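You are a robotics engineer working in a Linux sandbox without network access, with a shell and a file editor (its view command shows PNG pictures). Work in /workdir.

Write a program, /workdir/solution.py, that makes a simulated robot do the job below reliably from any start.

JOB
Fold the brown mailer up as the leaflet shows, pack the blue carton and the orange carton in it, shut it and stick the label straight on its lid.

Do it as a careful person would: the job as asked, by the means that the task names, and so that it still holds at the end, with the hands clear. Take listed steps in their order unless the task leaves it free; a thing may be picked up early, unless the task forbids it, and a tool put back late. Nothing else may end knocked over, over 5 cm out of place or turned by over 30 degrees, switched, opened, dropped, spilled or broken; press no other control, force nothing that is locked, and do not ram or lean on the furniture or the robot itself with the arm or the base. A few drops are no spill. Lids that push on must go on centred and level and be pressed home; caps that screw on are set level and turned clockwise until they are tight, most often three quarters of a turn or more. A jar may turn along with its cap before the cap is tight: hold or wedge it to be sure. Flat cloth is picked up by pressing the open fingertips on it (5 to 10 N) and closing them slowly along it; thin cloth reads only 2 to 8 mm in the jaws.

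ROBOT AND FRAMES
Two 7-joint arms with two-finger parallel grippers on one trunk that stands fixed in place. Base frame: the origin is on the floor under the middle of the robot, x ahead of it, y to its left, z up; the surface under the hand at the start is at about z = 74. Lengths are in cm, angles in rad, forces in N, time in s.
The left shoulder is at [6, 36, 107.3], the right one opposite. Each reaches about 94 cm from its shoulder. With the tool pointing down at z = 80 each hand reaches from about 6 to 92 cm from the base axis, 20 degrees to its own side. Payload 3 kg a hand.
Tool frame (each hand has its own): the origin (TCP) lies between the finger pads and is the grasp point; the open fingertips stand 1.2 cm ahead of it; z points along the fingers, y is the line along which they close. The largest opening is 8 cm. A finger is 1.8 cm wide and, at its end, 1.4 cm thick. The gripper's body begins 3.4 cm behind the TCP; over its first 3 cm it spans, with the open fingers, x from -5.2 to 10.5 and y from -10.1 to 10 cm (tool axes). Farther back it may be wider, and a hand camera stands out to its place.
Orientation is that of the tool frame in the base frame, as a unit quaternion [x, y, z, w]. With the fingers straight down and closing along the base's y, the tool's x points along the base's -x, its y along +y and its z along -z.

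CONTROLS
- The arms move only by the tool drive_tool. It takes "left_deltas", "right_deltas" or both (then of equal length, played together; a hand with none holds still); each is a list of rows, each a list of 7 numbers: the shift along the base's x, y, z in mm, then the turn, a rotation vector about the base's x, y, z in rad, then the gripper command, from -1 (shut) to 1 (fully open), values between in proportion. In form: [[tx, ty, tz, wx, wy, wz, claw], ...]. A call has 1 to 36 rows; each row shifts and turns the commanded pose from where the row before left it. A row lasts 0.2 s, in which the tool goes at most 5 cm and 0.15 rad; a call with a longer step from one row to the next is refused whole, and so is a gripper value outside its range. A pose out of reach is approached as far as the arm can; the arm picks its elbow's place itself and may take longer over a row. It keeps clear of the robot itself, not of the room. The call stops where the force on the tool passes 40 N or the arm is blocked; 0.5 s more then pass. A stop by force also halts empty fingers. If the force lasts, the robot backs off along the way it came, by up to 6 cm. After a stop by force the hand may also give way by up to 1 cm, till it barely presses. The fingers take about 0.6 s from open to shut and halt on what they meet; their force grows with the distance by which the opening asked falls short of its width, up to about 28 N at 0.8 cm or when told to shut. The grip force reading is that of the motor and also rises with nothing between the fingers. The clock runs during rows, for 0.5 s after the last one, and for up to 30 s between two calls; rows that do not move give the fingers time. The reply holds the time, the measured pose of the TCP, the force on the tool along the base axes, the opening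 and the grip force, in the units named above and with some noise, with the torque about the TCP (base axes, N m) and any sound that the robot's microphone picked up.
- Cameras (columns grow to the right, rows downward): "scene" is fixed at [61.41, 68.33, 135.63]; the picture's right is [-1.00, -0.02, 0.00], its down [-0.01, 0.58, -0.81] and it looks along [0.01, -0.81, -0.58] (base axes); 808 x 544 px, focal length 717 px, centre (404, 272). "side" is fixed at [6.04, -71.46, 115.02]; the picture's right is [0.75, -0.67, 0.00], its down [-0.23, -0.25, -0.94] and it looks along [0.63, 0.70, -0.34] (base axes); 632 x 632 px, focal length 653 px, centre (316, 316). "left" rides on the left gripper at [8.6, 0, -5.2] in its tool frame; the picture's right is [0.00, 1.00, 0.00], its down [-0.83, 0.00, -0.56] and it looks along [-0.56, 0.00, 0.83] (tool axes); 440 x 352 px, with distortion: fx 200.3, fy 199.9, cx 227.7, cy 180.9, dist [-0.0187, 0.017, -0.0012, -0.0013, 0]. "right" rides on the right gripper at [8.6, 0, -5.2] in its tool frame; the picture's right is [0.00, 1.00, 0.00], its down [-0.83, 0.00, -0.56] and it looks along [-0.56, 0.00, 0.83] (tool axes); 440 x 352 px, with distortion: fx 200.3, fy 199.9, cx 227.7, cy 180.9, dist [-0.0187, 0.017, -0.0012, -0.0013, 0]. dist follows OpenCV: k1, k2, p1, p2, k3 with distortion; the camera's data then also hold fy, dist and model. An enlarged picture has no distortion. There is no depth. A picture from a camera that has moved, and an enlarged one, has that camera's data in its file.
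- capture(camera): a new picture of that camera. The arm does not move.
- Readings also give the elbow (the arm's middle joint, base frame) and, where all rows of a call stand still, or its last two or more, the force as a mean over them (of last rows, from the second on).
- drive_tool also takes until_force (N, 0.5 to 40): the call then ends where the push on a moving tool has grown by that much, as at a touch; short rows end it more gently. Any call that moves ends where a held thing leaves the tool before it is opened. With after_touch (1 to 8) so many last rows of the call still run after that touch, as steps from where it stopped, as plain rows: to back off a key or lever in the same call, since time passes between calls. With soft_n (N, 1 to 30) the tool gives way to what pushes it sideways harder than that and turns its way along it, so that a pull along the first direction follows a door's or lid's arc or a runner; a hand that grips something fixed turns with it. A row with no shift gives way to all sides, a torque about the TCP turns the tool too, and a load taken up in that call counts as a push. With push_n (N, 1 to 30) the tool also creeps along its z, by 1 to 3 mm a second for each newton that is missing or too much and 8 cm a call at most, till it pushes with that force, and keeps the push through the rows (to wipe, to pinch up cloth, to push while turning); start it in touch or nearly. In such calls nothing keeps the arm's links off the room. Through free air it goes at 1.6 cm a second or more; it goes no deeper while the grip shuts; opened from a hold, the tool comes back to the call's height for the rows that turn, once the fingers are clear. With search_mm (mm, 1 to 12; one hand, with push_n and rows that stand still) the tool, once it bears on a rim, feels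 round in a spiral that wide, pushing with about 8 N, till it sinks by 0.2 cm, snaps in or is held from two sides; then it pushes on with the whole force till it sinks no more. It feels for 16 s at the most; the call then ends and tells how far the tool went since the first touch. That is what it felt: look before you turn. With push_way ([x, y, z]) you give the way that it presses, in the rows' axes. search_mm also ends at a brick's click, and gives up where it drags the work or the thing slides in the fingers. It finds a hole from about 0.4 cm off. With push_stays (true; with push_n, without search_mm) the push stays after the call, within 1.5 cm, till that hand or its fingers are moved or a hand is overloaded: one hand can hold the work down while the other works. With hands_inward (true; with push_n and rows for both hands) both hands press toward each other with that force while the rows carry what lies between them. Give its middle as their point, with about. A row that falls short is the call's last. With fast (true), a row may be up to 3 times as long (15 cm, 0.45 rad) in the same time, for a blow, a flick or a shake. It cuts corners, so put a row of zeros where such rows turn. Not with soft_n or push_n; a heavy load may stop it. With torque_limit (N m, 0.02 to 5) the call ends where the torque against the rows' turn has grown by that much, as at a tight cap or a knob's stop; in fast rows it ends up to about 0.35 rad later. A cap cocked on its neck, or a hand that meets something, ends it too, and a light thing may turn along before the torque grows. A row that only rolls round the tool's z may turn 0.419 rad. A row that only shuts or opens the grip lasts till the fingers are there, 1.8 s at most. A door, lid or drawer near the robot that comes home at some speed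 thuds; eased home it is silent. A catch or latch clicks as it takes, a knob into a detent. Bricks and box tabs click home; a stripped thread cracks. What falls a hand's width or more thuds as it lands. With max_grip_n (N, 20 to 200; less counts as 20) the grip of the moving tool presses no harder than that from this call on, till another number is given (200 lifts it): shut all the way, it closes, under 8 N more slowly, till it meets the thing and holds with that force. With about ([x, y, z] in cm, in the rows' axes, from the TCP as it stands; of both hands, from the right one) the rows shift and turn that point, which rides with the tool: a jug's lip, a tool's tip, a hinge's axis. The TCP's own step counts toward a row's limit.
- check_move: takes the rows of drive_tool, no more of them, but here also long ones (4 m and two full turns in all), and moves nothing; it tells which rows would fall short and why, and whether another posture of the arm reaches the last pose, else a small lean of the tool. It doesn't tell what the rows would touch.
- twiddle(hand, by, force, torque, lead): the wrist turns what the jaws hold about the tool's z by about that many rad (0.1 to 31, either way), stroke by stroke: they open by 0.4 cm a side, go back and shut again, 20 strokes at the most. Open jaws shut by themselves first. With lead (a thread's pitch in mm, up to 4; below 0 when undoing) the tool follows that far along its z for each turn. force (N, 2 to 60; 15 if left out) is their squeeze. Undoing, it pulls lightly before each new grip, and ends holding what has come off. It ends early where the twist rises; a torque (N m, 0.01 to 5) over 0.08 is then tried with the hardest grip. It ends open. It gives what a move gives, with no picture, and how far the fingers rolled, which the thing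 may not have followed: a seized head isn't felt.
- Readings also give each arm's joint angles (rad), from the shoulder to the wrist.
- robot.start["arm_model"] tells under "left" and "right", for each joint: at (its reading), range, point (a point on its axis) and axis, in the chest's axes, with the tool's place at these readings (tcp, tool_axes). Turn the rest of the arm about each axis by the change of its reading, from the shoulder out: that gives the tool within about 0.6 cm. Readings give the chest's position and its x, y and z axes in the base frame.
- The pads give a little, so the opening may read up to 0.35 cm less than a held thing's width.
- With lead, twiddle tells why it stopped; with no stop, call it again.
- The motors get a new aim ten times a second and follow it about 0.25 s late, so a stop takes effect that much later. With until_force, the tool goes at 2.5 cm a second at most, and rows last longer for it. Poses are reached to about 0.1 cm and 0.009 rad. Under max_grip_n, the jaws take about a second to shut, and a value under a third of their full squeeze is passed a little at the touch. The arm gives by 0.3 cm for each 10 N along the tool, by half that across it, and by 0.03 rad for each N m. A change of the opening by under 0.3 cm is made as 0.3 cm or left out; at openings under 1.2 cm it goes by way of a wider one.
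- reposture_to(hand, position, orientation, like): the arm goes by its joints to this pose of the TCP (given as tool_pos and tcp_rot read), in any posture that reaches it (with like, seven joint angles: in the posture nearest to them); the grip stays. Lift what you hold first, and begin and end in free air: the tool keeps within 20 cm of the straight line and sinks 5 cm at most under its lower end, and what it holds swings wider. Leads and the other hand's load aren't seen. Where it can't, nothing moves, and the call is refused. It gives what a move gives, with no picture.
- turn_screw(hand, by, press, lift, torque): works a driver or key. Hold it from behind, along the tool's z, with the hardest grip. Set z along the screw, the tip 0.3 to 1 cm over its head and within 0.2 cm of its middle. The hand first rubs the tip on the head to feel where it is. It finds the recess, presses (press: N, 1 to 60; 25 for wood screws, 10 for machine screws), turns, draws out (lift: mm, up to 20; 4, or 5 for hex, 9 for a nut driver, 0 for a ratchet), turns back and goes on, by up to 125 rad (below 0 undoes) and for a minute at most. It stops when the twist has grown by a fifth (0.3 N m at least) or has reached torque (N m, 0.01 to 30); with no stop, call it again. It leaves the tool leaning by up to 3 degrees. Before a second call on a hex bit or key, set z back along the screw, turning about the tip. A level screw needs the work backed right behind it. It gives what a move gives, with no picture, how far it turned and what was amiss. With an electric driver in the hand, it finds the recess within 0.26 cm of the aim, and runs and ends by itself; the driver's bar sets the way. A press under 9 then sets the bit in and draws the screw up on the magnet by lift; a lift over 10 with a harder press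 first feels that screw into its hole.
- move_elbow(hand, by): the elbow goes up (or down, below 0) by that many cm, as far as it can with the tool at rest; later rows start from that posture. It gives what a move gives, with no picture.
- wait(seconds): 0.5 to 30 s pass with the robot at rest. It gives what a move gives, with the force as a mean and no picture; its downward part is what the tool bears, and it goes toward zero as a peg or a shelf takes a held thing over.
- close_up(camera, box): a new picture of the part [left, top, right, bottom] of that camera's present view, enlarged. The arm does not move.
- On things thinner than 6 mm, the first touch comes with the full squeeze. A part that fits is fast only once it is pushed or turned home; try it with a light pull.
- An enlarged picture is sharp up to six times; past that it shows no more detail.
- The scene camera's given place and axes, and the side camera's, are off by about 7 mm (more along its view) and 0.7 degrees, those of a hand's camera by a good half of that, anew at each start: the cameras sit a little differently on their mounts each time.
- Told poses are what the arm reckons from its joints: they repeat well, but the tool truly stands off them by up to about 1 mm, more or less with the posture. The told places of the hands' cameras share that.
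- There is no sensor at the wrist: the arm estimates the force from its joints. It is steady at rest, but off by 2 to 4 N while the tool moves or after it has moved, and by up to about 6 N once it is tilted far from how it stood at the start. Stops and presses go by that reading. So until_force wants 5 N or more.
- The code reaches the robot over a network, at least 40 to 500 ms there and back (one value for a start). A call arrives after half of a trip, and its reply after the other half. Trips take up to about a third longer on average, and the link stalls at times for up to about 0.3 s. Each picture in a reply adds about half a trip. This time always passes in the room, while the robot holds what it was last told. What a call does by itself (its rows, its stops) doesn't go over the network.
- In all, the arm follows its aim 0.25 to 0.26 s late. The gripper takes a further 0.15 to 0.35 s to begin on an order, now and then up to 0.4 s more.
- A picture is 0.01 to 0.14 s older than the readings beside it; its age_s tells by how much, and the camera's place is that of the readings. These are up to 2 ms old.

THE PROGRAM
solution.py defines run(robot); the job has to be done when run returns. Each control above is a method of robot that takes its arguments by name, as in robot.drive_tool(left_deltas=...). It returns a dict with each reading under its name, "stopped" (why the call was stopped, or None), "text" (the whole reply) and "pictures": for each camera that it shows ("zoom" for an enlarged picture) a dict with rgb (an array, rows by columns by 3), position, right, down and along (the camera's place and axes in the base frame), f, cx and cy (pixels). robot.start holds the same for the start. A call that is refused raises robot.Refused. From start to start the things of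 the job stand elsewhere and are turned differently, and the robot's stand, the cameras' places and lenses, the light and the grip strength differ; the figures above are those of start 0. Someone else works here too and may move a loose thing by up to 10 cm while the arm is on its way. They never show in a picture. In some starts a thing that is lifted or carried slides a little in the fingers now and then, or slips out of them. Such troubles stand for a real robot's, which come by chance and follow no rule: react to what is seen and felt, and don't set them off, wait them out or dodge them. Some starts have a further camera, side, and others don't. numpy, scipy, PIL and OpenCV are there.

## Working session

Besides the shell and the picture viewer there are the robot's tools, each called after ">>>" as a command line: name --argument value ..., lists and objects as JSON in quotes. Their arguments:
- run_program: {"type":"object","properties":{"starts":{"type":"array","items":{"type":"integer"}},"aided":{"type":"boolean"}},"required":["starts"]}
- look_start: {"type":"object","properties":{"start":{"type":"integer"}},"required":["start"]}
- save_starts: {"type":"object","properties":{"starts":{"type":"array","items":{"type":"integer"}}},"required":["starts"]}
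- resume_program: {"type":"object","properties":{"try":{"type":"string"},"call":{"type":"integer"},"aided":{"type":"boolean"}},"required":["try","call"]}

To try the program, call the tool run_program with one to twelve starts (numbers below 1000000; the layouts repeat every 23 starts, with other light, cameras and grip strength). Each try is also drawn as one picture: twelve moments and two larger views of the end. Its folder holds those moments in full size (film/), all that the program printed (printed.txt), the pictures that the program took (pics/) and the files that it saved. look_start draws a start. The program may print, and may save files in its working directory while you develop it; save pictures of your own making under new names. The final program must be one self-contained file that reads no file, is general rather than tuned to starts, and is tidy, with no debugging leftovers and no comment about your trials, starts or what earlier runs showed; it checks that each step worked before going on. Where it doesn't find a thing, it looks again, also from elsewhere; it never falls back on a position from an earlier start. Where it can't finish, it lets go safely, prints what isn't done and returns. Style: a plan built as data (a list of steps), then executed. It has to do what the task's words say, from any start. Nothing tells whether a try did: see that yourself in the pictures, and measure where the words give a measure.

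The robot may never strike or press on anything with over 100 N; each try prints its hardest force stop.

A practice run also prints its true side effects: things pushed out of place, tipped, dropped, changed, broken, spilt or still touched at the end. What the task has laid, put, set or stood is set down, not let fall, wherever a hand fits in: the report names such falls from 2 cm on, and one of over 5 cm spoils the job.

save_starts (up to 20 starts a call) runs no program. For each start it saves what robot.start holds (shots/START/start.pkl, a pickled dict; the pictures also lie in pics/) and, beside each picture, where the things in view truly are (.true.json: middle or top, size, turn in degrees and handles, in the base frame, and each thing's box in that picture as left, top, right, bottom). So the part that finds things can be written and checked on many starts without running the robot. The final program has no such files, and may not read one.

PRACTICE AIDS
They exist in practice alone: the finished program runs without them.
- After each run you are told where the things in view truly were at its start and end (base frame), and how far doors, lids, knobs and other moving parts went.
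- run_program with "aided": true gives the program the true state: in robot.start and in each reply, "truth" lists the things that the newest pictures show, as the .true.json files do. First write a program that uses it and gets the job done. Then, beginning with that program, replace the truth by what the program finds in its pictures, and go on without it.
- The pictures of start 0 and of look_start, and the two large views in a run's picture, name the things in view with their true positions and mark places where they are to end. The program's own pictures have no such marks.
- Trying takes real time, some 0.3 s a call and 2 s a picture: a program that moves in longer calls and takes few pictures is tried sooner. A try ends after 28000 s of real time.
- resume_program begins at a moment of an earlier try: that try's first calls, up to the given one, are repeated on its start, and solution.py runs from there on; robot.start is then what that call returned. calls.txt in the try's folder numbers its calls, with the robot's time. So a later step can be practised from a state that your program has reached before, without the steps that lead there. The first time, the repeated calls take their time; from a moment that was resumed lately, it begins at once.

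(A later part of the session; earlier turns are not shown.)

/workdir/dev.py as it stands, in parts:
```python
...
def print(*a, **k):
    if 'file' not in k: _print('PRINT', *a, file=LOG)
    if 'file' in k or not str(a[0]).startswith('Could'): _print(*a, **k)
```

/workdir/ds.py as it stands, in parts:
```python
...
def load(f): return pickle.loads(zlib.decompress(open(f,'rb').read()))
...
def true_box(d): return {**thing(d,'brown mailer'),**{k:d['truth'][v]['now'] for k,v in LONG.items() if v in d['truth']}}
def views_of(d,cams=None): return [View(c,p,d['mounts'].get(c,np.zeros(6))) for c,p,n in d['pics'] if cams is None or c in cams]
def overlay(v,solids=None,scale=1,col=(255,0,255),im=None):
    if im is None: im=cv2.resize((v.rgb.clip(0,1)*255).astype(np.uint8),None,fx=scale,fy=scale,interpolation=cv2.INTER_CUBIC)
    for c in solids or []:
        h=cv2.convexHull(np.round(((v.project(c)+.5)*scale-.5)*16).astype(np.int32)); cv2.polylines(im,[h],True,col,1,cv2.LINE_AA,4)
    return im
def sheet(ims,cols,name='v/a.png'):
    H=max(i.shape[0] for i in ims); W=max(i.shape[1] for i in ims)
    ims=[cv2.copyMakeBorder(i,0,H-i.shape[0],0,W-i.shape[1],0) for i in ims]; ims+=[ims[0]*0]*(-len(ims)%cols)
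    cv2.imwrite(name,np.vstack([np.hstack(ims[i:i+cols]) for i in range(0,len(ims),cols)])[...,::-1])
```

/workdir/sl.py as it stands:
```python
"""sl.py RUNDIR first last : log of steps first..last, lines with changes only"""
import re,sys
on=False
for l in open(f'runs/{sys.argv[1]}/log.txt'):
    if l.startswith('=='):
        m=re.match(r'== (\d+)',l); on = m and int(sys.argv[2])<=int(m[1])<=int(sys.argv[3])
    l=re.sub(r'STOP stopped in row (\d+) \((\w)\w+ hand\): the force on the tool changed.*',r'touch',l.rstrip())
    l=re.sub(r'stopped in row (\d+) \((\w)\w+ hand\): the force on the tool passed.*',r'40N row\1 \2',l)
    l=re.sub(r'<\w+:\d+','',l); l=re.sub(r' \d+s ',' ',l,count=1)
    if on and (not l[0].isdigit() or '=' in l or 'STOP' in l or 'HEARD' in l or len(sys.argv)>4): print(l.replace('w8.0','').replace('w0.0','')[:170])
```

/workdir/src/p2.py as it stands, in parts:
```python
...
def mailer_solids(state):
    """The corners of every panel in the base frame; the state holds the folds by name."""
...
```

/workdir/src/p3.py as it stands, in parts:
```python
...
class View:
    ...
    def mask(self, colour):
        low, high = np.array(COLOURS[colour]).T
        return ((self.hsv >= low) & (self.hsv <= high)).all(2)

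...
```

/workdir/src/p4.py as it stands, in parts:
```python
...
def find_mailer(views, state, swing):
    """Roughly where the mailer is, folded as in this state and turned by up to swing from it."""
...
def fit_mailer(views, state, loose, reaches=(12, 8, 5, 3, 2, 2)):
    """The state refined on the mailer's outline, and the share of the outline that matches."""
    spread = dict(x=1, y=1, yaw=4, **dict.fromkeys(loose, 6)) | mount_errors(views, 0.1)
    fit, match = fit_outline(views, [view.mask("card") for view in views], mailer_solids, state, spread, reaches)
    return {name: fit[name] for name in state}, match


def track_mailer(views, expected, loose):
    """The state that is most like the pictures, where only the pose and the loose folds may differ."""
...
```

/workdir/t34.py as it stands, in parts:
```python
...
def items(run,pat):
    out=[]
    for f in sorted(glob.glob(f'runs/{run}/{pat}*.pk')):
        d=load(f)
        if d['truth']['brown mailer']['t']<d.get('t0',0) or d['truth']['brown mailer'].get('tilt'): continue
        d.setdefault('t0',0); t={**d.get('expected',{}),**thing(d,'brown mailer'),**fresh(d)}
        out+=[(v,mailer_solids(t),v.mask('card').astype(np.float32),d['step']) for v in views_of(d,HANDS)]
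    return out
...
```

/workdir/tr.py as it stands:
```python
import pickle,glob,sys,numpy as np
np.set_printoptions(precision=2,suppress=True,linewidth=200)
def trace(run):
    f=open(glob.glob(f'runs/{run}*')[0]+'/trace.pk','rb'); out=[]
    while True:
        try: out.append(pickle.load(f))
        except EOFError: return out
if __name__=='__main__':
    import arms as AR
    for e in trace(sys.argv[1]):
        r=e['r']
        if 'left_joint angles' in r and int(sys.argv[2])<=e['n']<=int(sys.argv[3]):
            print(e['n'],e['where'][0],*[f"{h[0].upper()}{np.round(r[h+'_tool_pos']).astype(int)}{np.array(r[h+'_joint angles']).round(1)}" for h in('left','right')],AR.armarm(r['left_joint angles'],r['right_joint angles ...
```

```bash
cd /workdir; python3 sl.py 085_start297 4 9 all | cut -c1-150 | grep -vE "^[0-9]+ (go_home|land|take_wall|leave_wall|raise_back)[^=]*$" | tail -75
```

```text
108 fold_ears:1481 L[-6,1,16] R[-3,0,-2] Li=0
109 fold_ears:1482 L[-4,-1,17] R[0,-1,0] fw=84 Rfe=152 Rt=1 M=(55.5,-7.1,0.2,-88)
110 fold_ears:1482 L[-4,-1,17] R[0,-1,0]
111 fold_ears:1483 L[-3,0,16] R[-3,-1,-1] Rfe=89 Ri=1
112 fold_ears:1485 L[-1,0,-1]
LOOK err [0.02 0.05 0.22] Rfe=89(-4) Rbe=88(-6)
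== 9 fold the left ears in (call 115)
116 fold_ears:1467 L[-2,-2,0]
117 fold_ears:1468 R[-2,1,-1] fw=80
120 land:1163 R[-2,0,-1] Rt=0 Ri=0 touch
122 fold_ears:1475 L[-2,-1,1] R[-8,1,17]
123 fold_ears:1476 L[1,-1,-2] R[-5,1,16]
124 fold_ears:1477 L[-2,2,-1] R[-5,1,16] Lbe=149
125 fold_ears:1477 L[-2,2,-1] R[-5,1,16]
126 fold_ears:1479 L[-2,1,1] R[-5,1,15] Lbe=87
127 fold_ears:1481 L[0,-3,-1] R[-6,2,17]
128 fold_ears:1482 L[1,0,-2] R[-5,2,15] fw=91 Lfe=105 Ro=2 M=(55.5,-7.1,0.4,-88,t2) left hand out of reach, approached as far as the arm can: row 13 (
PRINT Could not fold the left ears in this time: a pose is out of reach.
129 let_go:1142 R[-5,2,16]
130 let_go:1152 L[1,0,-1] R[-5,2,16]
131 let_go:1153 L[0,1,-1] R[-5,1,16] Lfe=58 Ro=0 Ri=1 M=(55.5,-7.1,0.2,-88) left hand out of reach, approached as far as the arm can: row 3 (row 3: jo
132 let_go:1152 R[-4,0,16]
133 let_go:1153 R[-2,1,-4] fw=83 Ri=0
135 let_go:1152 L[1,2,-1]
136 let_go:1153 L[0,1,0]  left hand out of reach, approached as far as the arm can: row 1 (row 1: joint 5, 6 at its end (1 is at the shoulder); short 
137 let_go:1152 R[-1,0,-2]
138 let_go:1153 R[-3,0,-1]
139 go_home:1132 L[0,-1,0] Lw=0 M=(55.7,-7.0,0.1,-89)
LOOK err [ 0.04 -0.09  0.24] fw=83 bw=78 Lfe=58 Lbe=87
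144 fold_ears:1467 L[1,-1,0]
145 fold_ears:1468 R[-3,1,1]
148 land:1163 R[-3,0,-1] M=(55.7,-7.0,0.2,-89) touch
150 fold_ears:1475 L[-2,-1,-1] R[-7,2,16]
151 fold_ears:1476 L[-2,0,0] R[-7,2,16]
152 fold_ears:1477 L[-1,1,-1] R[-7,2,16] bw=77 Lfe=54 Lbe=148
153 fold_ears:1477 L[-1,1,-1] R[-7,2,16]
154 fold_ears:1479 L[-1,-1,1] R[-6,2,15] Lbe=88
155 fold_ears:1481 L[0,-2,0] R[-6,2,15]
156 fold_ears:1482 L[0,-2,-2] R[-7,2,16] fw=82 Lfe=88 left hand out of reach, approached as far as the arm can: row 12 (row 12: joint 5, 6 at its end 
PRINT Could not fold the left ears in this time: a pose is out of reach.
157 let_go:1142 R[-7,2,16]
158 let_go:1152 L[0,-1,-2] R[-7,2,16]
159 let_go:1153 L[0,0,-2] R[-7,1,16] Lfe=82 left hand out of reach, approached as far as the arm can: row 2 (row 2: joint 5, 6 at its end (1 is at the
160 let_go:1152 R[-7,2,16]
161 let_go:1153 R[-2,2,-2] fw=81 Lfe=81 M=(55.7,-7.1,0.1,-88)
162 go_home:1128 L[-1,-1,-2] R[-2,1,-2] Lfe=77 M=(55.7,-7.3,0.2,-88) left hand out of reach, approached as far as the arm can: row 1 (row 1: joint 5, 
163 let_go:1152 L[0,0,-1] fw=82 M=(55.7,-7.3,0.1,-88)
164 let_go:1153 L[-2,-1,-2] Lfe=58 left hand out of reach, approached as far as the arm can: row 1 (row 1: joint 5, 6 at its end (1 is at the shoulder
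165 let_go:1152 R[-2,1,-2]
166 let_go:1153 R[-1,1,-4]
167 go_home:1132 L[1,0,-1] Rfe=88 Rbe=87
LOOK err [ 0.02 -0.07  0.04]
172 fold_ears:1467 L[-1,2,0]
173 fold_ears:1468 R[-2,0,0]
176 land:1163 R[-3,0,0] M=(55.7,-7.3,0.2,-88) touch
178 fold_ears:1475 L[0,1,0] R[-8,1,15]
179 fold_ears:1476 L[0,0,0] R[-8,2,16]
180 fold_ears:1477 L[0,2,-2] R[-8,1,16] fw=81 bw=76 Lfe=54 Lbe=147
181 fold_ears:1477 L[0,2,-2] R[-8,1,16] M=(55.7,-7.3,0.1,-88)
182 fold_ears:1479 L[0,1,-2] R[-8,0,16] Lbe=88 M=(55.7,-7.3,0.2,-88)
183 fold_ears:1481 L[-1,-2,-2] R[-8,2,16]
184 fold_ears:1482 L[-2,2,-2] R[-7,1,16] Lfe=92 left hand out of reach, approached as far as the arm can: row 12 (row 12: joint 5, 6 at its end (1 is 
PRINT Could not fold the left ears in this time: a pose is out of reach.
185 let_go:1142 R[-8,1,16] Lfe=91
186 let_go:1152 L[-2,2,-2] R[-8,1,16]
187 let_go:1153 L[1,0,-1] R[-8,0,16] Lfe=58 left hand out of reach, approached as far as the arm can: row 3 (row 3: joint 5, 6 at its end (1 is at the
188 let_go:1152 R[-7,1,16]
189 let_go:1153 R[-1,0,-2] fw=79
191 let_go:1152 L[0,-1,-1]
192 let_go:1153 L[-1,-2,-1]  left hand out of reach, approached as far as the arm can: row 2 (row 2: joint 5, 6 at its end (1 is at the shoulder); sho
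193 let_go:1152 R[-4,0,-3]
194 let_go:1153 R[-2,2,-3]
LOOK err [ 0.04 -0.1   0.05]
GAVE UP fold the left ears in every try has failed
PRINT GAVE UP fold the left ears in every try has failed
```

```bash
cd /workdir && python3 sl.py 085_start281 16 17 all | cut -c1-150; python3 lg.py 085_start280 s | grep -vE "^LOOK" | cut -c1-170; python3 lg.py 085_start287 s | grep -vE "^LOOK" | cut -c1-170;  python3 lg.py 085_start286 s | grep -vE "^LOOK" | cut -c1-170
```

```text
== 16 draw the mailer to the middle (call 278)
279 take_wall:1169 L[0,-1,0]w6.0
CONFIRM err [-0.06 -0.35  0.08]
281 take_wall:1171 L[-1,1,1]w2.0
282 take_wall:1172 L[0,0,0]w0.3 fw=90 M=(58.4,-24.0,0.2,-89) B=(58.5,-20.0,1.4,92)
283 carry:1460 L[-2,0,-2]w0.3 M=(58.3,-24.0,0.4,-89,t1) B=(58.4,-20.0,1.6,92,t1) O=(58.7,-26.5,1.6,-89,t1)
284 carry:1462 L[-2,0,1]w0.3 M=(57.0,-4.7,0.2,-90) B=(57.2,-0.7,1.4,90) O=(57.3,-7.2,1.4,-90)
285 leave_wall:1178 L[-1,0,1]w2.0 M=(57.0,-4.7,0.1,-90)
286 leave_wall:1179 L[0,-1,-1]w2.0
287 go_home:1128 L[-2,-1,-2] R[0,-3,0]
291 overview:1193 L[1,-1,-1] R[0,-2,0]
294 overview:1193 L[-2,0,0] R[-1,-2,0]
297 overview:1193 L[0,1,0] R[-1,-2,0]
300 go_home:1128 L[-1,-1,-1] R[0,-1,1]
304 overview:1193 L[0,0,0] R[1,-2,-1]
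307 overview:1193 L[-1,-1,0] R[0,-1,2]
310 overview:1193 L[2,-1,-1] R[-1,-3,0]
313 go_home:1128 L[-1,-1,-2] R[-1,-2,1]
317 overview:1193 L[1,-1,-2] R[-2,-2,-1]
320 overview:1193 L[-1,0,0] R[-1,-3,0]
323 overview:1193 L[0,-1,0] R[-1,-2,-1]
GAVE UP draw the mailer to the middle the mailer does not look as it should
PRINT GAVE UP draw the mailer to the middle the mailer does not look as it should
##### 085_start280
== 0 find the things (call 0)
SURVEY box [-0.05 -0.01 -0.05] [-0.12  0.03 -0.7 ] [-0.08  0.08  0.12] label [0.2 0.  1. ]
  site {'x': 45.95, 'y': -8, 'z': 74.0, 'yaw': -90} bench 57
== 2 move the orange carton aside (call 16)
PRINT Could not move the orange carton aside this time: the carton is not in the fingers.
== 3 slide the mailer to the table's edge (call 44)
== 4 fold the front wall up (call 70)
== 5 raise the back wall (call 85)
== 6 fold the back wall up (call 103)
110 fold_back:1450 R[0,-2,4]w1.0 bw=141 l=2 Lbe=-13 Li=0 Rbe=-13 M=(45.3,-7.3,0.1,-94) STOP 40N row10 r
127 fold_back:1450 R[0,-3,3]w1.0 bw=142 l=1 Lbe=-15 Li=0 Rbe=-15 M=(43.2,-7.5,0.1,-104) STOP 40N row11 r
== 7 draw the mailer to the bench (call 150)
== 8 fold the right ears in (call 162)
== 9 fold the left ears in (call 184)
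== 10 fold and lock the left side (call 204)
221 press_side:1567<lock_side:1550 L[-3,-2,5]w0.9 bw=88 Lfe=90 Lbe=90 Lo=90 Lt=81 Li=100 M=(57.1,-7.8,0.2,-90) HEARD click, click
== 11 fold and lock the right side (call 234)
251 press_side:1567<lock_side:1550 R[-1,-1,7]w0.9 Rt=81 Ri=100 M=(57.0,-7.9,0.1,-90) HEARD click, click
== 12 pack the blue carton (call 264)
== 13 pack the orange carton (call 282)
== 14 fold the left wing (call 299)
== 15 fold the right wing (call 313)
== 16 draw the mailer to the middle (call 327)
== 17 kink the tuck flap (call 339)
== 18 fold the tuck flap (call 350)
== 19 shut the lid (call 358)
== 20 stick the label on (call 368)
383 stick_label:1677 R[1,-2,0] Lb=(57.8,-8.3,5.4,-89,t2) STOP stopped in row 1 (left hand): the held thing left the tool; the commanded pose is now the measured one
END 857.6
PRINT END
##### 085_start287
== 0 find the things (call 0)
SURVEY box [ 0.    0.11 -0.57] [-0.11  0.01 -0.09] [-0.25  0.14 -1.54] label [-0.1  0.1 -2. ]
  site {'x': 50.95, 'y': -8, 'z': 74.0, 'yaw': -90} bench 58.5
== 1 move the blue carton aside (call 16)
== 3 slide the mailer to the table's edge (call 30)
51 slide:1402 L[-1,2,1] R[-1,-3,0]w0.8 Lfe=1 Rt=0 Ri=0 M=(50.5,-4.7,0.2,-127) STOP 40N row10 r
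== 4 fold the front wall up (call 74)
== 5 raise the back wall (call 88)
== 6 fold the back wall up (call 106)
== 7 draw the mailer to the bench (call 119)
== 8 fold the right ears in (call 131)
== 9 fold the left ears in (call 153)
== 10 fold and lock the left side (call 173)
190 press_side:1567<lock_side:1550 L[-2,-1,7]w0.9 bw=87 Lt=83 Li=98 M=(59.4,-8.3,0.2,-89) HEARD click, click
== 11 fold and lock the right side (call 203)
222 press_side:1571<lock_side:1550 R[-7,-6,27]w0.9 Lbe=90 Lo=90 Rt=86 Ri=94 HEARD click, click
== 12 pack the blue carton (call 233)
== 13 pack the orange carton (call 251)
== 14 fold the left wing (call 268)
== 15 fold the right wing (call 283)
== 16 draw the mailer to the middle (call 297)
== 17 kink the tuck flap (call 308)
== 18 fold the tuck flap (call 319)
== 19 shut the lid (call 327)
== 20 stick the label on (call 337)
END 868.8
PRINT END
##### 085_start286
== 0 find the things (call 0)
SURVEY box [ 0.06 -0.08  0.32] [-0.08 -0.   -1.68] [-0.15 -0.02  0.05] label [ 0.2  0.1 -4. ]
  site {'x': 55.95, 'y': 10, 'z': 74.0, 'yaw': -90} bench 58.5
== 3 slide the mailer to the table's edge (call 16)
== 4 fold the front wall up (call 42)
== 5 raise the back wall (call 56)
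== 6 fold the back wall up (call 74)
== 7 draw the mailer to the bench (call 88)
== 8 fold the right ears in (call 99)
== 9 fold the left ears in (call 122)
== 10 fold and lock the left side (call 141)
158 press_side:1567<lock_side:1550 L[0,0,2]w0.9 bw=88 Lfe=90 Lo=90 Lt=81 Li=99 HEARD click, click
== 11 fold and lock the right side (call 171)
188 press_side:1567<lock_side:1550 R[-1,-1,4]w0.9 Rt=82 Ri=99 M=(58.7,10.1,0.1,-90) HEARD click, click
== 12 pack the blue carton (call 201)
== 13 pack the orange carton (call 219)
== 14 fold the left wing (call 236)
== 15 fold the right wing (call 250)
== 17 kink the tuck flap (call 264)
== 18 fold the tuck flap (call 275)
== 19 shut the lid (call 283)
== 20 stick the label on (call 293)
END 769.3
PRINT END
```

```bash
cd /workdir && python3 tr.py 085_start297 113 130 | sed 's/ R\[.*//' ; python3 tr.py 085_start297 96 111 | sed 's/L\[.*R\[/R[/'| cut -c1-90; python3 sl.py 085_start297 3 7 all | grep -E "==|LOOK|STOP" | cut -c1-150
```

```text
113 go_home:1128 L[63 17 94][ 0.2  0.3  0.   2.1  0.5  0.7 -1.7]
116 fold_ears:1467 L[63 17 94][ 0.3  0.3 -0.   2.1  0.5  0.8 -1.7]
117 fold_ears:1468 L[63 17 94][ 0.3  0.3 -0.   2.1  0.5  0.8 -1.7]
119 land:1162 L[63 17 94][ 0.3  0.3 -0.   2.1  0.5  0.8 -1.7]
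120 land:1163 L[63 17 94][ 0.3  0.3 -0.   2.1  0.5  0.8 -1.7]
121 land:1164 L[63 17 94][ 0.3  0.3 -0.   2.1  0.5  0.8 -1.7]
122 fold_ears:1475 L[59  7 85][ 0.3  0.5  0.2  2.1  1.1  0.4 -1.8]
123 fold_ears:1476 L[60  3 78][ 0.3  0.7  0.2  2.   1.2  0.3 -1.9]
124 fold_ears:1477 L[57 -5 78][ 0.7  1.   0.1  1.2  2.9 -0.6 -2.4]
125 fold_ears:1477 L[57 -5 78][ 0.7  1.   0.1  1.2  2.9 -0.6 -2.4]
126 fold_ears:1479 L[54  0 85][ 0.4  0.7  0.4  1.7  2.6 -0.5 -2.4]
127 fold_ears:1481 L[46  4 77][ 0.1  0.8  0.6  1.9  2.5 -0.4 -2. ]
128 fold_ears:1482 L[53  2 78][ 0.2  0.9  0.5  1.5  2.9 -0.6 -2.4]
129 let_go:1142 L[53  2 78][ 0.2  0.9  0.5  1.5  2.9 -0.6 -2.4]
130 let_go:1152 L[53  2 78][ 0.2  0.9  0.5  1.5  2.9 -0.6 -2.4]
97 land:1162 R[ 63 -31  94][ 0.1  0.2 -0.1  2.1  0.5  0.8 -1.9] (30.5, 'bulge', 'bulge')
98 land:1163 R[ 63 -31  94][ 0.1  0.2 -0.1  2.1  0.5  0.8 -1.9] (30.6, 'bulge', 'bulge')
99 land:1164 R[ 63 -31  94][ 0.1  0.2 -0.1  2.1  0.5  0.8 -1.9] (30.7, 'bulge', 'bulge')
100 nudge_lid:1522 R[ 53 -17  86][ 0.2  0.2  0.1  2.4  0.9  0.5 -2. ] (16.2, 'bulge', 'bul
101 nudge_lid:1523 R[ 62 -17  88][ 0.2  0.4  0.1  2.1  0.7  0.7 -1.9] (17.6, 'bulge', 'bul
102 nudge_lid:1524 R[ 57 -27  89][ 0.   0.2  0.   2.3  0.7  0.7 -2.1] (26.3, 'bulge', 'bul
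103 fold_ears:1475 R[ 60 -21  85][ 0.1  0.4  0.1  2.2  1.   0.6 -2.1] (21.6, 'bulge', 'bul
104 fold_ears:1476 R[ 60 -17  78][ 0.1  0.6  0.2  2.1  1.1  0.5 -2.2] (16.5, 'bulge', 'bul
105 fold_ears:1477 R[57 -9 78][ 0.7  0.6 -0.   2.2  1.  -0.  -0.6] (1.1, 'bulge', 'bulge')
106 fold_ears:1477 R[57 -9 78][ 0.7  0.6 -0.   2.2  1.  -0.  -0.6] (1.1, 'bulge', 'bulge')
107 fold_ears:1479 R[ 53 -15  85][ 0.5  0.3  0.   2.5  0.9  0.  -0.8] (8.8, 'bulge', 'bulg
108 fold_ears:1481 R[ 46 -18  77][ 0.4  0.4  0.1  2.5  1.2  0.2 -0.7] (11.6, 'bulge', 'bul
109 fold_ears:1482 R[ 53 -14  78][ 0.5  0.5 -0.1  2.3  1.   0.3 -0.5] (7.5, 'bulge', 'bulg
110 fold_ears:1482 R[ 53 -14  78][ 0.5  0.5 -0.1  2.3  1.   0.3 -0.5] (7.5, 'bulge', 'bulg
111 fold_ears:1483 R[ 52 -19  86][ 0.5  0.2 -0.2  2.5  0.8  0.4 -0.4] (14.8, 'bulge', 'bul
== 3 slide the mailer to the table's edge (call 16)
25 slide:1402 L[0,3,-1] R[0,-2,0]w0.4 Lfe=-1 Lbe=1 Lw=1 M=(56.8,-21.9,0.2,-28) STOP 40N row36 r
LOOK err [ 0.04 -0.03 -0.33]
LOOK err [ 0.03 -0.01 -0.19]
== 4 fold the front wall up (call 47)
LOOK err [ 0.03 -0.03  0.2 ] fw=87 Lfe=-14 Rfe=-14
== 5 raise the back wall (call 61)
LOOK err [ 0.03 -0.04 -0.39] bw=40 Rw=10
== 6 fold the back wall up (call 79)
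LOOK err [ 0.02 -0.14 -0.16] bw=88 Lbe=-14(+27) Rbe=-14
== 7 draw the mailer to the bench (call 93)
```

```bash
cd /workdir && sed -n 95,190p src/p4.py; ls runs/085_start281/*.pk | tail -5
```

```text
    return {(view.camera, i): hand_error * (1 if view.camera in HANDS else 2) for view in views for i in range(6)}


def fit_mailer(views, state, loose, reaches=(12, 8, 5, 3, 2, 2)):
    """The state refined on the mailer's outline, and the share of the outline that matches."""
    spread = dict(x=1, y=1, yaw=4, **dict.fromkeys(loose, 6)) | mount_errors(views, 0.1)
    fit, match = fit_outline(views, [view.mask("card") for view in views], mailer_solids, state, spread, reaches)
    return {name: fit[name] for name in state}, match


def track_mailer(views, expected, loose):
    """The state that is most like the pictures, where only the pose and the loose folds may differ."""
    score, state = likeness(views), expected

    def merit(trial):
        return score(trial) - sum(min(abs(trial[name] - expected[name]), 40) for name in loose)

    def best(changes):
        return max([state] + [{**state, **change} for change in changes], key=merit)

    def shifts(offsets):
        return [dict(x=state["x"] + x, y=state["y"] + y, yaw=state["yaw"] + 5 * turn) for x, y, turn in offsets]

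    state = best([fit_mailer(views, state, loose)[0], *shifts(product(steps(-8, 8, 4), repeat=3))])
    for stride in (1.5, 0.8, 0.4):
        for _ in range(3):
            state = best(shifts(np.vstack([np.eye(3), -np.eye(3)]) * stride))
        state = best([fit_mailer(views, state, loose)[0]])
        for side in HANDS:
            if f"{side} outer" in loose:
                state = best({f"{side} outer": outer, f"{side} top": bend, f"{side} inner": bend}
                             for outer, bend in product((0, 30, 60, 90), repeat=2))
        for name in loose:
            state = best({name: angle} for angle in np.arange(-30 + 8 * stride, 105, 12))
        state = best([fit_mailer(views, state, loose)[0]])
    return fit_mailer(views, state, loose, (4, 3, 2, 2))


def fit_carton(views, state, spread):
    regions = [closed(~(view.mask("table") | view.mask("card")), 5) for view in views]
    return fit_outline(views, regions, block(*CARTON), state, spread, (10, 6, 4, 3, 3))


def find_carton(views, colour, z, within):
    """Where this carton lies: an island of its size and colour among the given cells."""
    covered_up = from_above(views, "table", z + CARTON[2]) == 0
    tinted = (from_above(views, colour, z + CARTON[2] / 2) > 0) & within
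    island = covered_up & within & (ndimage.distance_transform_edt(~tinted) * CELL < 4)
    apron = block(CARTON[0] + 5, CARTON[1] + 5, 0)
    layers = [(island + 0.4 * covered_up, block(*CARTON)), (-0.4 * covered_up, apron)]
    state, area = best_place(layers, range(-90, 90, 10), z)
    if area < 12:
        raise Trouble(f"the {colour} carton is not in sight")
    return fit_carton(views, state, dict(x=1.5, y=1.5, yaw=15))[0]


def find_packed(views, colour, box):
    """The middle of a carton that lies in the mailer, in the mailer's frame."""
    tinted = closed(from_above(views, colour, box["z"] + CARD + CARTON[2]) > 0, 3)
    floor = footprint(mailer_solids(box)[:1])
    state, _ = best_place([(tinted & floor, block(*CARTON))], [box["yaw"]], box["z"])
    return Frame(**box).local_point(Frame(**state).origin)


def area_seen(views, colour, box, outline, height):
    """How much of this colour shows within a level outline of the mailer's frame, in square cm."""
    cells = footprint([Frame(**box).point(prism(outline, 0, 0))])
    return ((from_above(views, colour, box["z"] + height) > 0) & cells).sum() * CELL ** 2


def feeder_top(label):
    """The top of the feeder on which a label lies, its front end overhanging."""
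    return [Frame(**label).point(prism(rectangle(-6, 6, FEEDER_EDGE, 10.45), 0, 0))]


def find_label(views, z, within):
    """Where the label lies on its feeder, searching the given cells."""
    top = z + FEEDER_HEIGHT
    white, dark, green = (from_above(views, c, top) * within for c in ("white", "dark", "table"))
    layers = [(3 * white - dark - green, block(*LABEL, 0)), (dark - 2 * white - green, feeder_top)]
    state, area = best_place(layers, range(-180, 180, 6), top)
    if area < 40:
        raise Trouble("the label is not in sight")
    return state


def find_label_near(view, label):
    """The exact place of a label that is seen from close by, if it still lies on its feeder."""
    z, near = label["z"] - FEEDER_HEIGHT, np.linalg.norm(GRID - [label["x"], label["y"]], axis=2) < 14
    label, _ = fit_outline([view], [ndimage.binary_fill_holes(view.mask("white"))], block(*LABEL, 0),
                           find_label([view], z, near), dict(x=1, y=1, yaw=6), (14, 8, 5, 3, 3))
    return label if area_seen([view], "white", label, rectangle(-2.5, 2.5, -3.75, 3.75), 0) > 20 else None
runs/085_start281/state_14.pk
runs/085_start281/state_15.pk
runs/085_start281/state_16.pk
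runs/085_start281/survey_013.pk
runs/085_start281/trace.pk
```

```bash
cd /workdir && sed -n 1,94p src/p4.py; cat > t66.py <<'E'
from ds import *
f=sorted(glob.glob('runs/085_start281/look_*.pk'))[-1]; d=load(f); V=views_of(d)[:2]; T=true_box(d); print(f,{k:round(v,1) for k,v in d['expected'].items()}); print({k:round(T[k]-d['expected'].get(k,0),1) for k in T})
loose=[k for k in('lid','tuck','left wing','right wing') if k in d['expected']]
b,m=track_mailer(V,d['expected'],loose); print(m,{k:round(b[k]-T[k],1) for k in ['x','y','yaw']+loose}); print('true match',fit_mailer(V,{k:T.get(k,90) for k in d['expected']},loose,(2,))[1])
sheet([overlay(v,mailer_solids(b),1.5) for v in V]+[cv2.resize(np.dstack([v.mask('card')*255]*3).astype(np.uint8),None,fx=1.5,fy=1.5) for v in V],2)
E
python3 t66.py
```

```text
# ---------------------------------------------------------------- finding things

CELL = 0.5
GRID = np.dstack(np.meshgrid(np.arange(25, 115, CELL), np.arange(-70, 60, CELL), indexing="ij"))
STAMP = np.dstack(np.meshgrid(*[np.arange(-48, 48.1, CELL)] * 2, indexing="ij"))


def from_above(views, colour, height):
    """For each cell of a level plane, how many of the views see this colour there."""
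    points = np.dstack([GRID, np.full(GRID.shape[:2], height)])
    votes = np.zeros(GRID.shape[:2], np.float32)
    for view in views:
        pixels = view.project(points)
        votes += view.holds(pixels) & (sample(view.mask(colour).astype(np.float32), pixels) > 0.5)
    return votes


def footprint(solids, grid=GRID):
    mask = np.zeros(grid.shape[:2], np.uint8)
    for corners in solids:
        cells = np.round((corners[:, :2] - grid[0, 0])[:, ::-1] / CELL * 16).astype(np.int32)
        cv2.fillConvexPoly(mask, cv2.convexHull(cells), 1, shift=4)
    return mask > 0


def covered(evidence, solids_of, yaw):
    """For each cell, the sum of the evidence under a shape that stands there."""
    stamp = footprint(solids_of(dict(x=0, y=0, z=0, yaw=yaw)), STAMP)
    margin = min(np.argwhere(stamp).min(), len(stamp) - 1 - np.argwhere(stamp).max())
    stamp = stamp[margin:len(stamp) - margin, margin:len(stamp) - margin].astype(np.float32)
    return cv2.filter2D(evidence.astype(np.float32), -1, stamp, borderType=cv2.BORDER_CONSTANT)


def best_place(layers, yaws, z):
    """The state in which the layers' shapes cover the most of their evidence, and its area."""
    scores = np.array([sum(covered(*layer, yaw) for layer in layers) for yaw in yaws])
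    turn, *cell = np.unravel_index(scores.argmax(), scores.shape)
    x, y = GRID[tuple(cell)]
    return dict(x=x, y=y, z=z, yaw=yaws[turn]), scores.max() * CELL ** 2


def value_at(layer, points):
    return sample(layer.astype(np.float32), (points[..., :2] - GRID[0, 0])[..., ::-1] / CELL)


def closed(mask, size):
    return cv2.morphologyEx(mask.astype(np.uint8), cv2.MORPH_CLOSE, np.ones((size, size))) > 0


def find_table(views, z):
    """The cells of the table top, and the x of its front edge."""
    green = ndimage.binary_opening(from_above(views, "table", z) > 0)
    fronts = GRID[green.argmax(0), 0, 0][green.sum(0) * CELL > 10]
    if len(fronts) * CELL < 30:
        raise Trouble("the table is not in sight")
    edge = np.percentile(fronts, 35) - CELL / 2
    strip = GRID[green & (GRID[..., 0] > edge + 1) & (GRID[..., 0] < edge + 12)]
    right, left = np.percentile(strip[:, 1], [0.5, 99.5])
    return (GRID[..., 0] > edge) & (GRID[..., 1] > right) & (GRID[..., 1] < left), edge


def find_mailer(views, state, swing):
    """Roughly where the mailer is, folded as in this state and turned by up to swing from it."""
    card, table = (from_above(views, colour, state["z"]).clip(0, 1) for colour in ("card", "table"))
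    place, area = best_place([(card - table, lambda place: mailer_solids({**state, **place}))],
                             state["yaw"] + steps(-swing, swing, 5), state["z"])
    if area < 90:
        raise Trouble("the mailer is not in sight")
    return {**state, **place, "yaw": wrap(place["yaw"])}


def likeness(views):
    """The function that scores a mailer's state: card where it has panels, each evenly lit."""
    layers = []
    for view in views:
        card = view.mask("card")
        gain = np.where(ndimage.binary_dilation(card), 1, np.where(view.mask("table"), -1, -0.5))
        layers.append((view, card, gain, np.log(view.hsv[..., 2] + 0.02)))

    def score(state):
        solids, total = mailer_solids(state), 0.0
        for view, card, gain, brightness in layers:
            panels = view.render(solids)
            drawn = panels > 0
            numbers, shades = panels[drawn & card], brightness[drawn & card]
            means = np.bincount(numbers, shades) / np.bincount(numbers).clip(1)
            total += gain[drawn].sum() - (4 * (shades - means[numbers]) ** 2).clip(0, 0.7).sum()
        return total

    return score


def mount_errors(views, hand_error):
runs/085_start281/look_325.pk {'z': 74.0, 'yaw': -90, 'x': 57, 'y': -5, 'front': 90, 'left front ear': 90, 'right front ear': 90, 'back': 90, 'lid': np.float64(-3.1), 'left wing': np.float64(80.7), 'right wing': np.float64(93.4), 'left back ear': 90, 'right back ear': 90, 'left outer': 90, 'left top': 90, 'left inner': 90, 'right outer': 90, 'right top': 90, 'right inner': 90}
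{'x': 0.0, 'y': 0.3, 'z': 0.0, 'yaw': 0.0, 'front': 0.0, 'back': -0.6, 'lid': np.float64(1.1), 'tuck': -0.0, 'left front ear': -0.5, 'left back ear': -0.5, 'left outer': -0.5, 'left top': 0.3, 'left inner': -1.1, 'left wing': np.float64(2.9), 'right front ear': -0.5, 'right back ear': -0.5, 'right outer': -0.5, 'right top': 0.5, 'right inner': -1.3, 'right wing': np.float64(-8.1)}
0.5294117647058824 {'x': np.float64(0.0), 'y': np.float64(0.3), 'yaw': np.float64(-0.2), 'lid': np.float64(-0.2), 'left wing': np.float64(-2.1), 'right wing': np.float64(6.9)}
true match 0.5211786372007366
```

View /workdir/v/a.png

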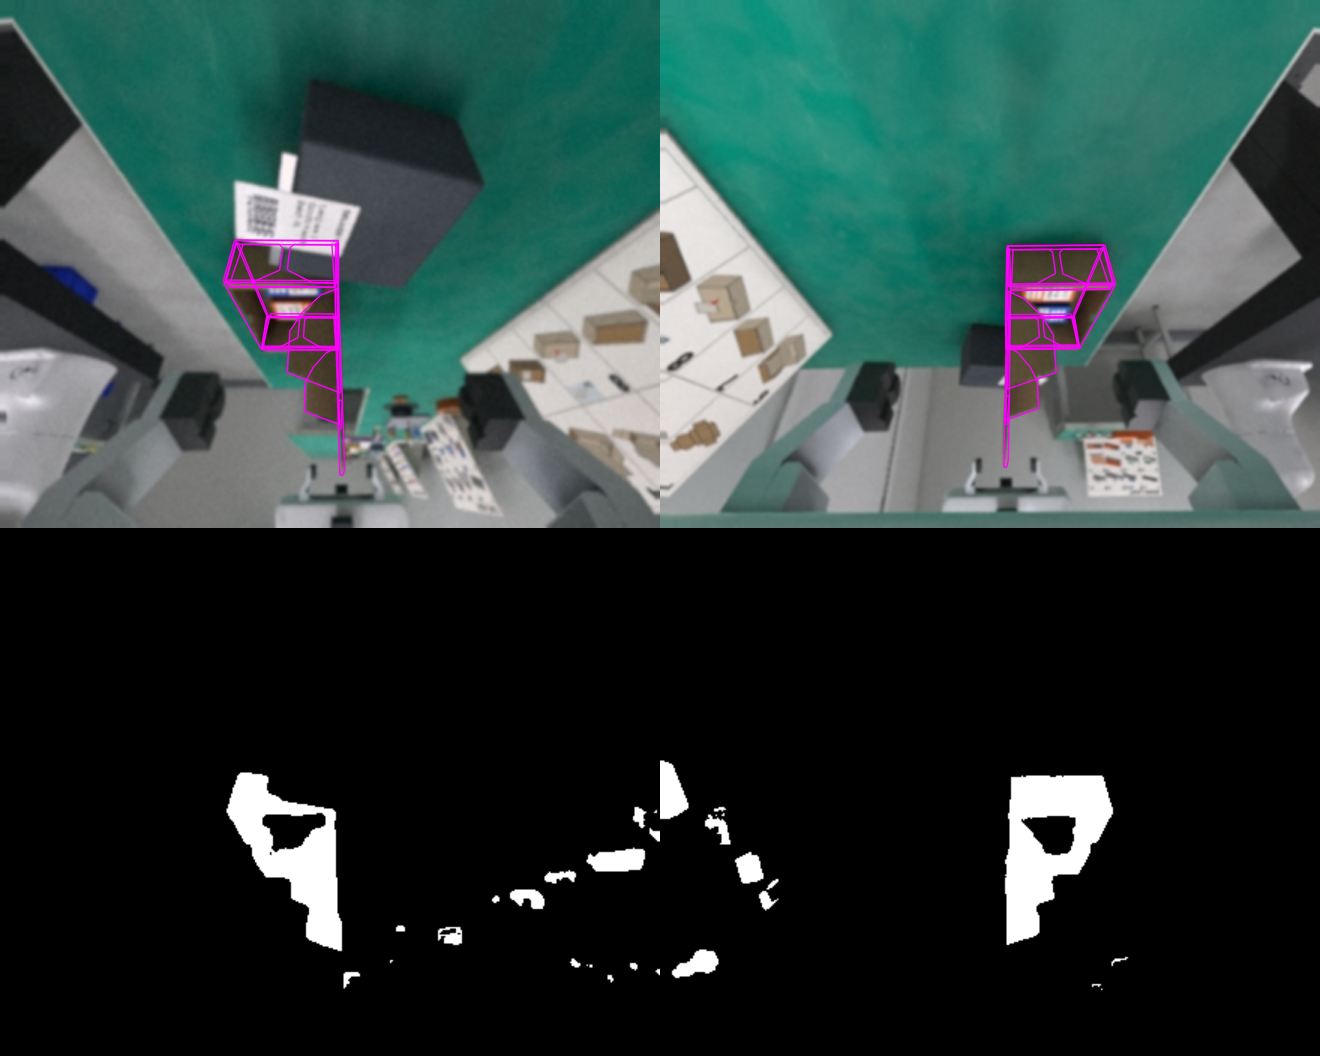

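```bash
cd /workdir && cat > t67.py <<'E'
from ds import *
f='runs/085_start281/look_325.pk'; d=load(f); V=views_of(d); print([v.camera for v in V])
print({k:round(v,1) for k,v in d['found'].items() if k in('x','y','yaw')})
r=find_mailer(V[2:9],d['expected'],80); print({k:round(r[k],1) for k in('x','y','yaw')})
import collections; M=collections.defaultdict(list)
for f in sorted(glob.glob('runs/085_*/look_*.pk')):
    d=load(f); V=views_of(d)[:2]
    M[d['step']].append(fit_mailer(V,d['found'],(),(2,2))[1])
for k,v in M.items(): print(k,np.sort(v)[:4],np.round(np.median(v),2))
E
python3 t67.py; sed -n 60,168p src/p3.py
```

```text
['left', 'right', 'scene', 'left', 'right', 'left', 'right', 'left', 'right', 'left', 'right', 'scene', 'left', 'right', 'left', 'right', 'left', 'right', 'left', 'right', 'scene', 'left', 'right', 'left', 'right', 'left', 'right']
{'yaw': np.float64(-100.0), 'x': np.float64(100.0), 'y': np.float64(-22.0)}
{'x': np.float64(99.0), 'y': np.float64(-24.0), 'yaw': np.float64(-95.0)}
find the things [0.88 0.89 0.9  0.9 ] 0.92
move the blue carton aside [0.89 0.89 0.91 0.91] 0.91
slide the mailer to the table's edge [0.86 0.88 0.89 0.89] 0.92
fold the front wall up [0.88 0.89 0.89 0.9 ] 0.92
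raise the back wall [0.8  0.81 0.83 0.83] 0.84
fold the back wall up [0.72 0.72 0.75 0.75] 0.8
draw the mailer to the bench [0.72 0.73 0.79 0.81] 0.85
fold the right ears in [0.82 0.84 0.85 0.85] 0.87
fold the left ears in [0.83 0.85 0.87 0.87] 0.88
fold and lock the left side [0.63 0.65 0.66 0.69] 0.71
fold and lock the right side [0.55 0.61 0.67 0.73] 0.76
pack the blue carton [0.63 0.71 0.72 0.76] 0.78
pack the orange carton [0.7  0.7  0.71 0.75] 0.77
fold the left wing [0.58 0.58 0.67 0.71] 0.73
fold the right wing [0.56 0.63 0.65 0.72] 0.75
kink the tuck flap [0.66 0.72 0.78 0.78] 0.8
fold the tuck flap [0.62 0.68 0.73 0.76] 0.78
shut the lid [0.74 0.77 0.78 0.78] 0.81
stick the label on [0.64 0.69 0.72 0.73] 0.75
move the orange carton aside [0.9  0.9  0.9  0.95] 0.93
draw the mailer to the middle [0.03 0.64 0.71 0.71] 0.72
    def holds(self, pixels, border=3):
        return ((pixels >= border) & (pixels <= self.size - 1 - border)).all(-1)

    def draw(self, solids):
        mask = np.zeros(self.rgb.shape[:2], np.uint8)
        for corners in solids:
            hull = cv2.convexHull(np.round(self.project(corners) * 16).astype(np.int32))
            cv2.fillConvexPoly(mask, hull, 1, shift=4)
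        return mask

    def render(self, panels):
        """For each pixel, which of these thin solids is the nearest there, counting from 1."""
        position, axes = self.placement()
        numbers, nearest = np.zeros(self.rgb.shape[:2], np.uint8), np.full(self.rgb.shape[:2], 999, np.float32)
        for number, corners in enumerate(panels, 1):
            mask, local = self.draw([corners]), (corners - position) @ axes.T
            left, top, width, height = cv2.boundingRect(mask)
            pixels = np.argwhere(mask[top:top + height, left:left + width]) + [top, left]
            normal = local[len(local) // 2] - local[0]
            facing = (pixels[:, ::-1] - self.centre) / self.focal @ normal[:2] + normal[2]
            depth = np.clip(local.mean(0) @ normal / facing, local[:, 2].min(), local[:, 2].max())
            seen = depth < nearest[tuple(pixels.T)]
            numbers[tuple(pixels[seen].T)], nearest[tuple(pixels[seen].T)] = number, depth[seen]
        return numbers

    def outline(self, solids, error=0):
        """Samples along the solids' common silhouette: corner pairs, shares and normals."""
        drawn = self.draw(solids).astype(np.float32)
        rows, first = [], 0
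        for corners in solids:
            pixels = self.project(corners, error)
            ring = cv2.convexHull(pixels.astype(np.float32), returnPoints=False).ravel()
            for a, b in zip(ring, np.roll(ring, -1)):
                along = pixels[b] - pixels[a]
                length = np.linalg.norm(along)
                if 5 < length < 2000:
                    normal = vec(along[1], -along[0]) / length
                    rows += [(first + a, first + b, share, *normal)
                             for share in steps(2 / length, 1 - 2 / length, 3 / length)]
            first += len(corners)
        rows = np.array(rows).reshape(-1, 5)
        edges = Edges(rows[:, 0].astype(int), rows[:, 1].astype(int), rows[:, 2:3], rows[:, 3:])
        at = edges.pixels(self.project(np.vstack(solids), error))
        outside = at[:, None] + edges.normal[:, None] * vec(2.5, 4.5)[:, None]
        keep = self.holds(at, 5) & (sample(drawn, outside).max(1) < 0.3) if len(at) else []
        return Edges(*(part[keep] for part in edges))


class Edges(namedtuple("Edges", "first second share normal")):
    def pixels(self, corner_pixels):
        return corner_pixels[self.first] * (1 - self.share) + corner_pixels[self.second] * self.share


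def edge_offsets(view, inside, at, normal, reach):
    """How far along each normal the region really ends, or nan where it does not."""
    along = np.arange(-reach, reach + 0.1, 0.5)
    profile = sample(inside, at[:, None] + normal[:, None] * along[:, None])
    ends = (profile[:, :-1] >= 0.5) & (profile[:, 1:] < 0.5)
    distance = np.where(ends, np.abs(along[:-1] + 0.25), np.inf)
    rough = along[distance.argmin(1)] + 0.25
    span = np.arange(-2.75, 2.8, 0.5)
    colours = sample(view.rgb, at[:, None] + normal[:, None] * (rough[:, None] + span)[..., None])
    tint = colours - colours.mean(2, keepdims=True)
    near, far = tint[:, :2].mean(1), tint[:, -2:].mean(1)
    contrast = np.maximum(((near - far) ** 2).sum(1), 1e-6)
    share = ((tint - far[:, None]) * (near - far)[:, None]).sum(2) / contrast[:, None]
    return np.where(ends.any(1), rough + (share.clip(0, 1).mean(1) - 0.5) * 6 + EDGE_FRINGE, np.nan)


def fit_outline(views, regions, solids_of, state, spread, reaches=(8, 5, 3, 2, 2)):
    """Adjust the state until the model's silhouette lies on the regions' borders.

    spread names the free values and how far each may be off; a name (camera, i) is
    one of the six errors of that camera's mount. Returns the new state and the
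    share of the silhouette that was found where the model has it.
    """
    names, prior = list(spread), np.array([state.get(name, 0.0) for name in spread])
    sigma, values, matched = np.array(list(spread.values()), float), prior.copy(), 0.0
    regions = [region.astype(np.float32) for region in regions]

    def error(trial, view):
        return np.array([trial.get((view.camera, i), 0.0) for i in range(6)])

    for reach in reaches:
        trials = [{**state, **dict(zip(names, values + nudge))}
                  for nudge in [0, *np.diag(sigma) * 0.01]]
        solids = [solids_of(trial) for trial in trials]
        slopes, misses = [], []
        for view, region in zip(views, regions):
            edges = view.outline(solids[0], error(trials[0], view))
            if len(edges.first):
                at = np.array([edges.pixels(view.project(np.vstack(corners), error(trial, view)))
                               for trial, corners in zip(trials, solids)])
                slopes.append(((at[1:] - at[0]) * edges.normal).sum(2).T / 0.01)
                misses.append(edge_offsets(view, region, at[0], edges.normal, reach))
        if not misses:
            break
        slopes, misses = np.vstack(slopes), np.concatenate(misses)
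        found = np.isfinite(misses)
        slopes, misses, change = slopes[found], misses[found], np.zeros(len(names))
        for _ in range(4):
            weights = 0.5 / (1 + ((misses - slopes @ change) / (reach / 4)) ** 2) ** 2
            change = np.linalg.solve(slopes.T * weights @ slopes + np.eye(len(names)),
                                     slopes.T * weights @ misses + (prior - values) / sigma)
        values = values + change * sigma
        matched = (np.abs(misses - slopes @ change) < 1.2).sum() / len(found)
    return {**state, **dict(zip(names, values))}, matched
```

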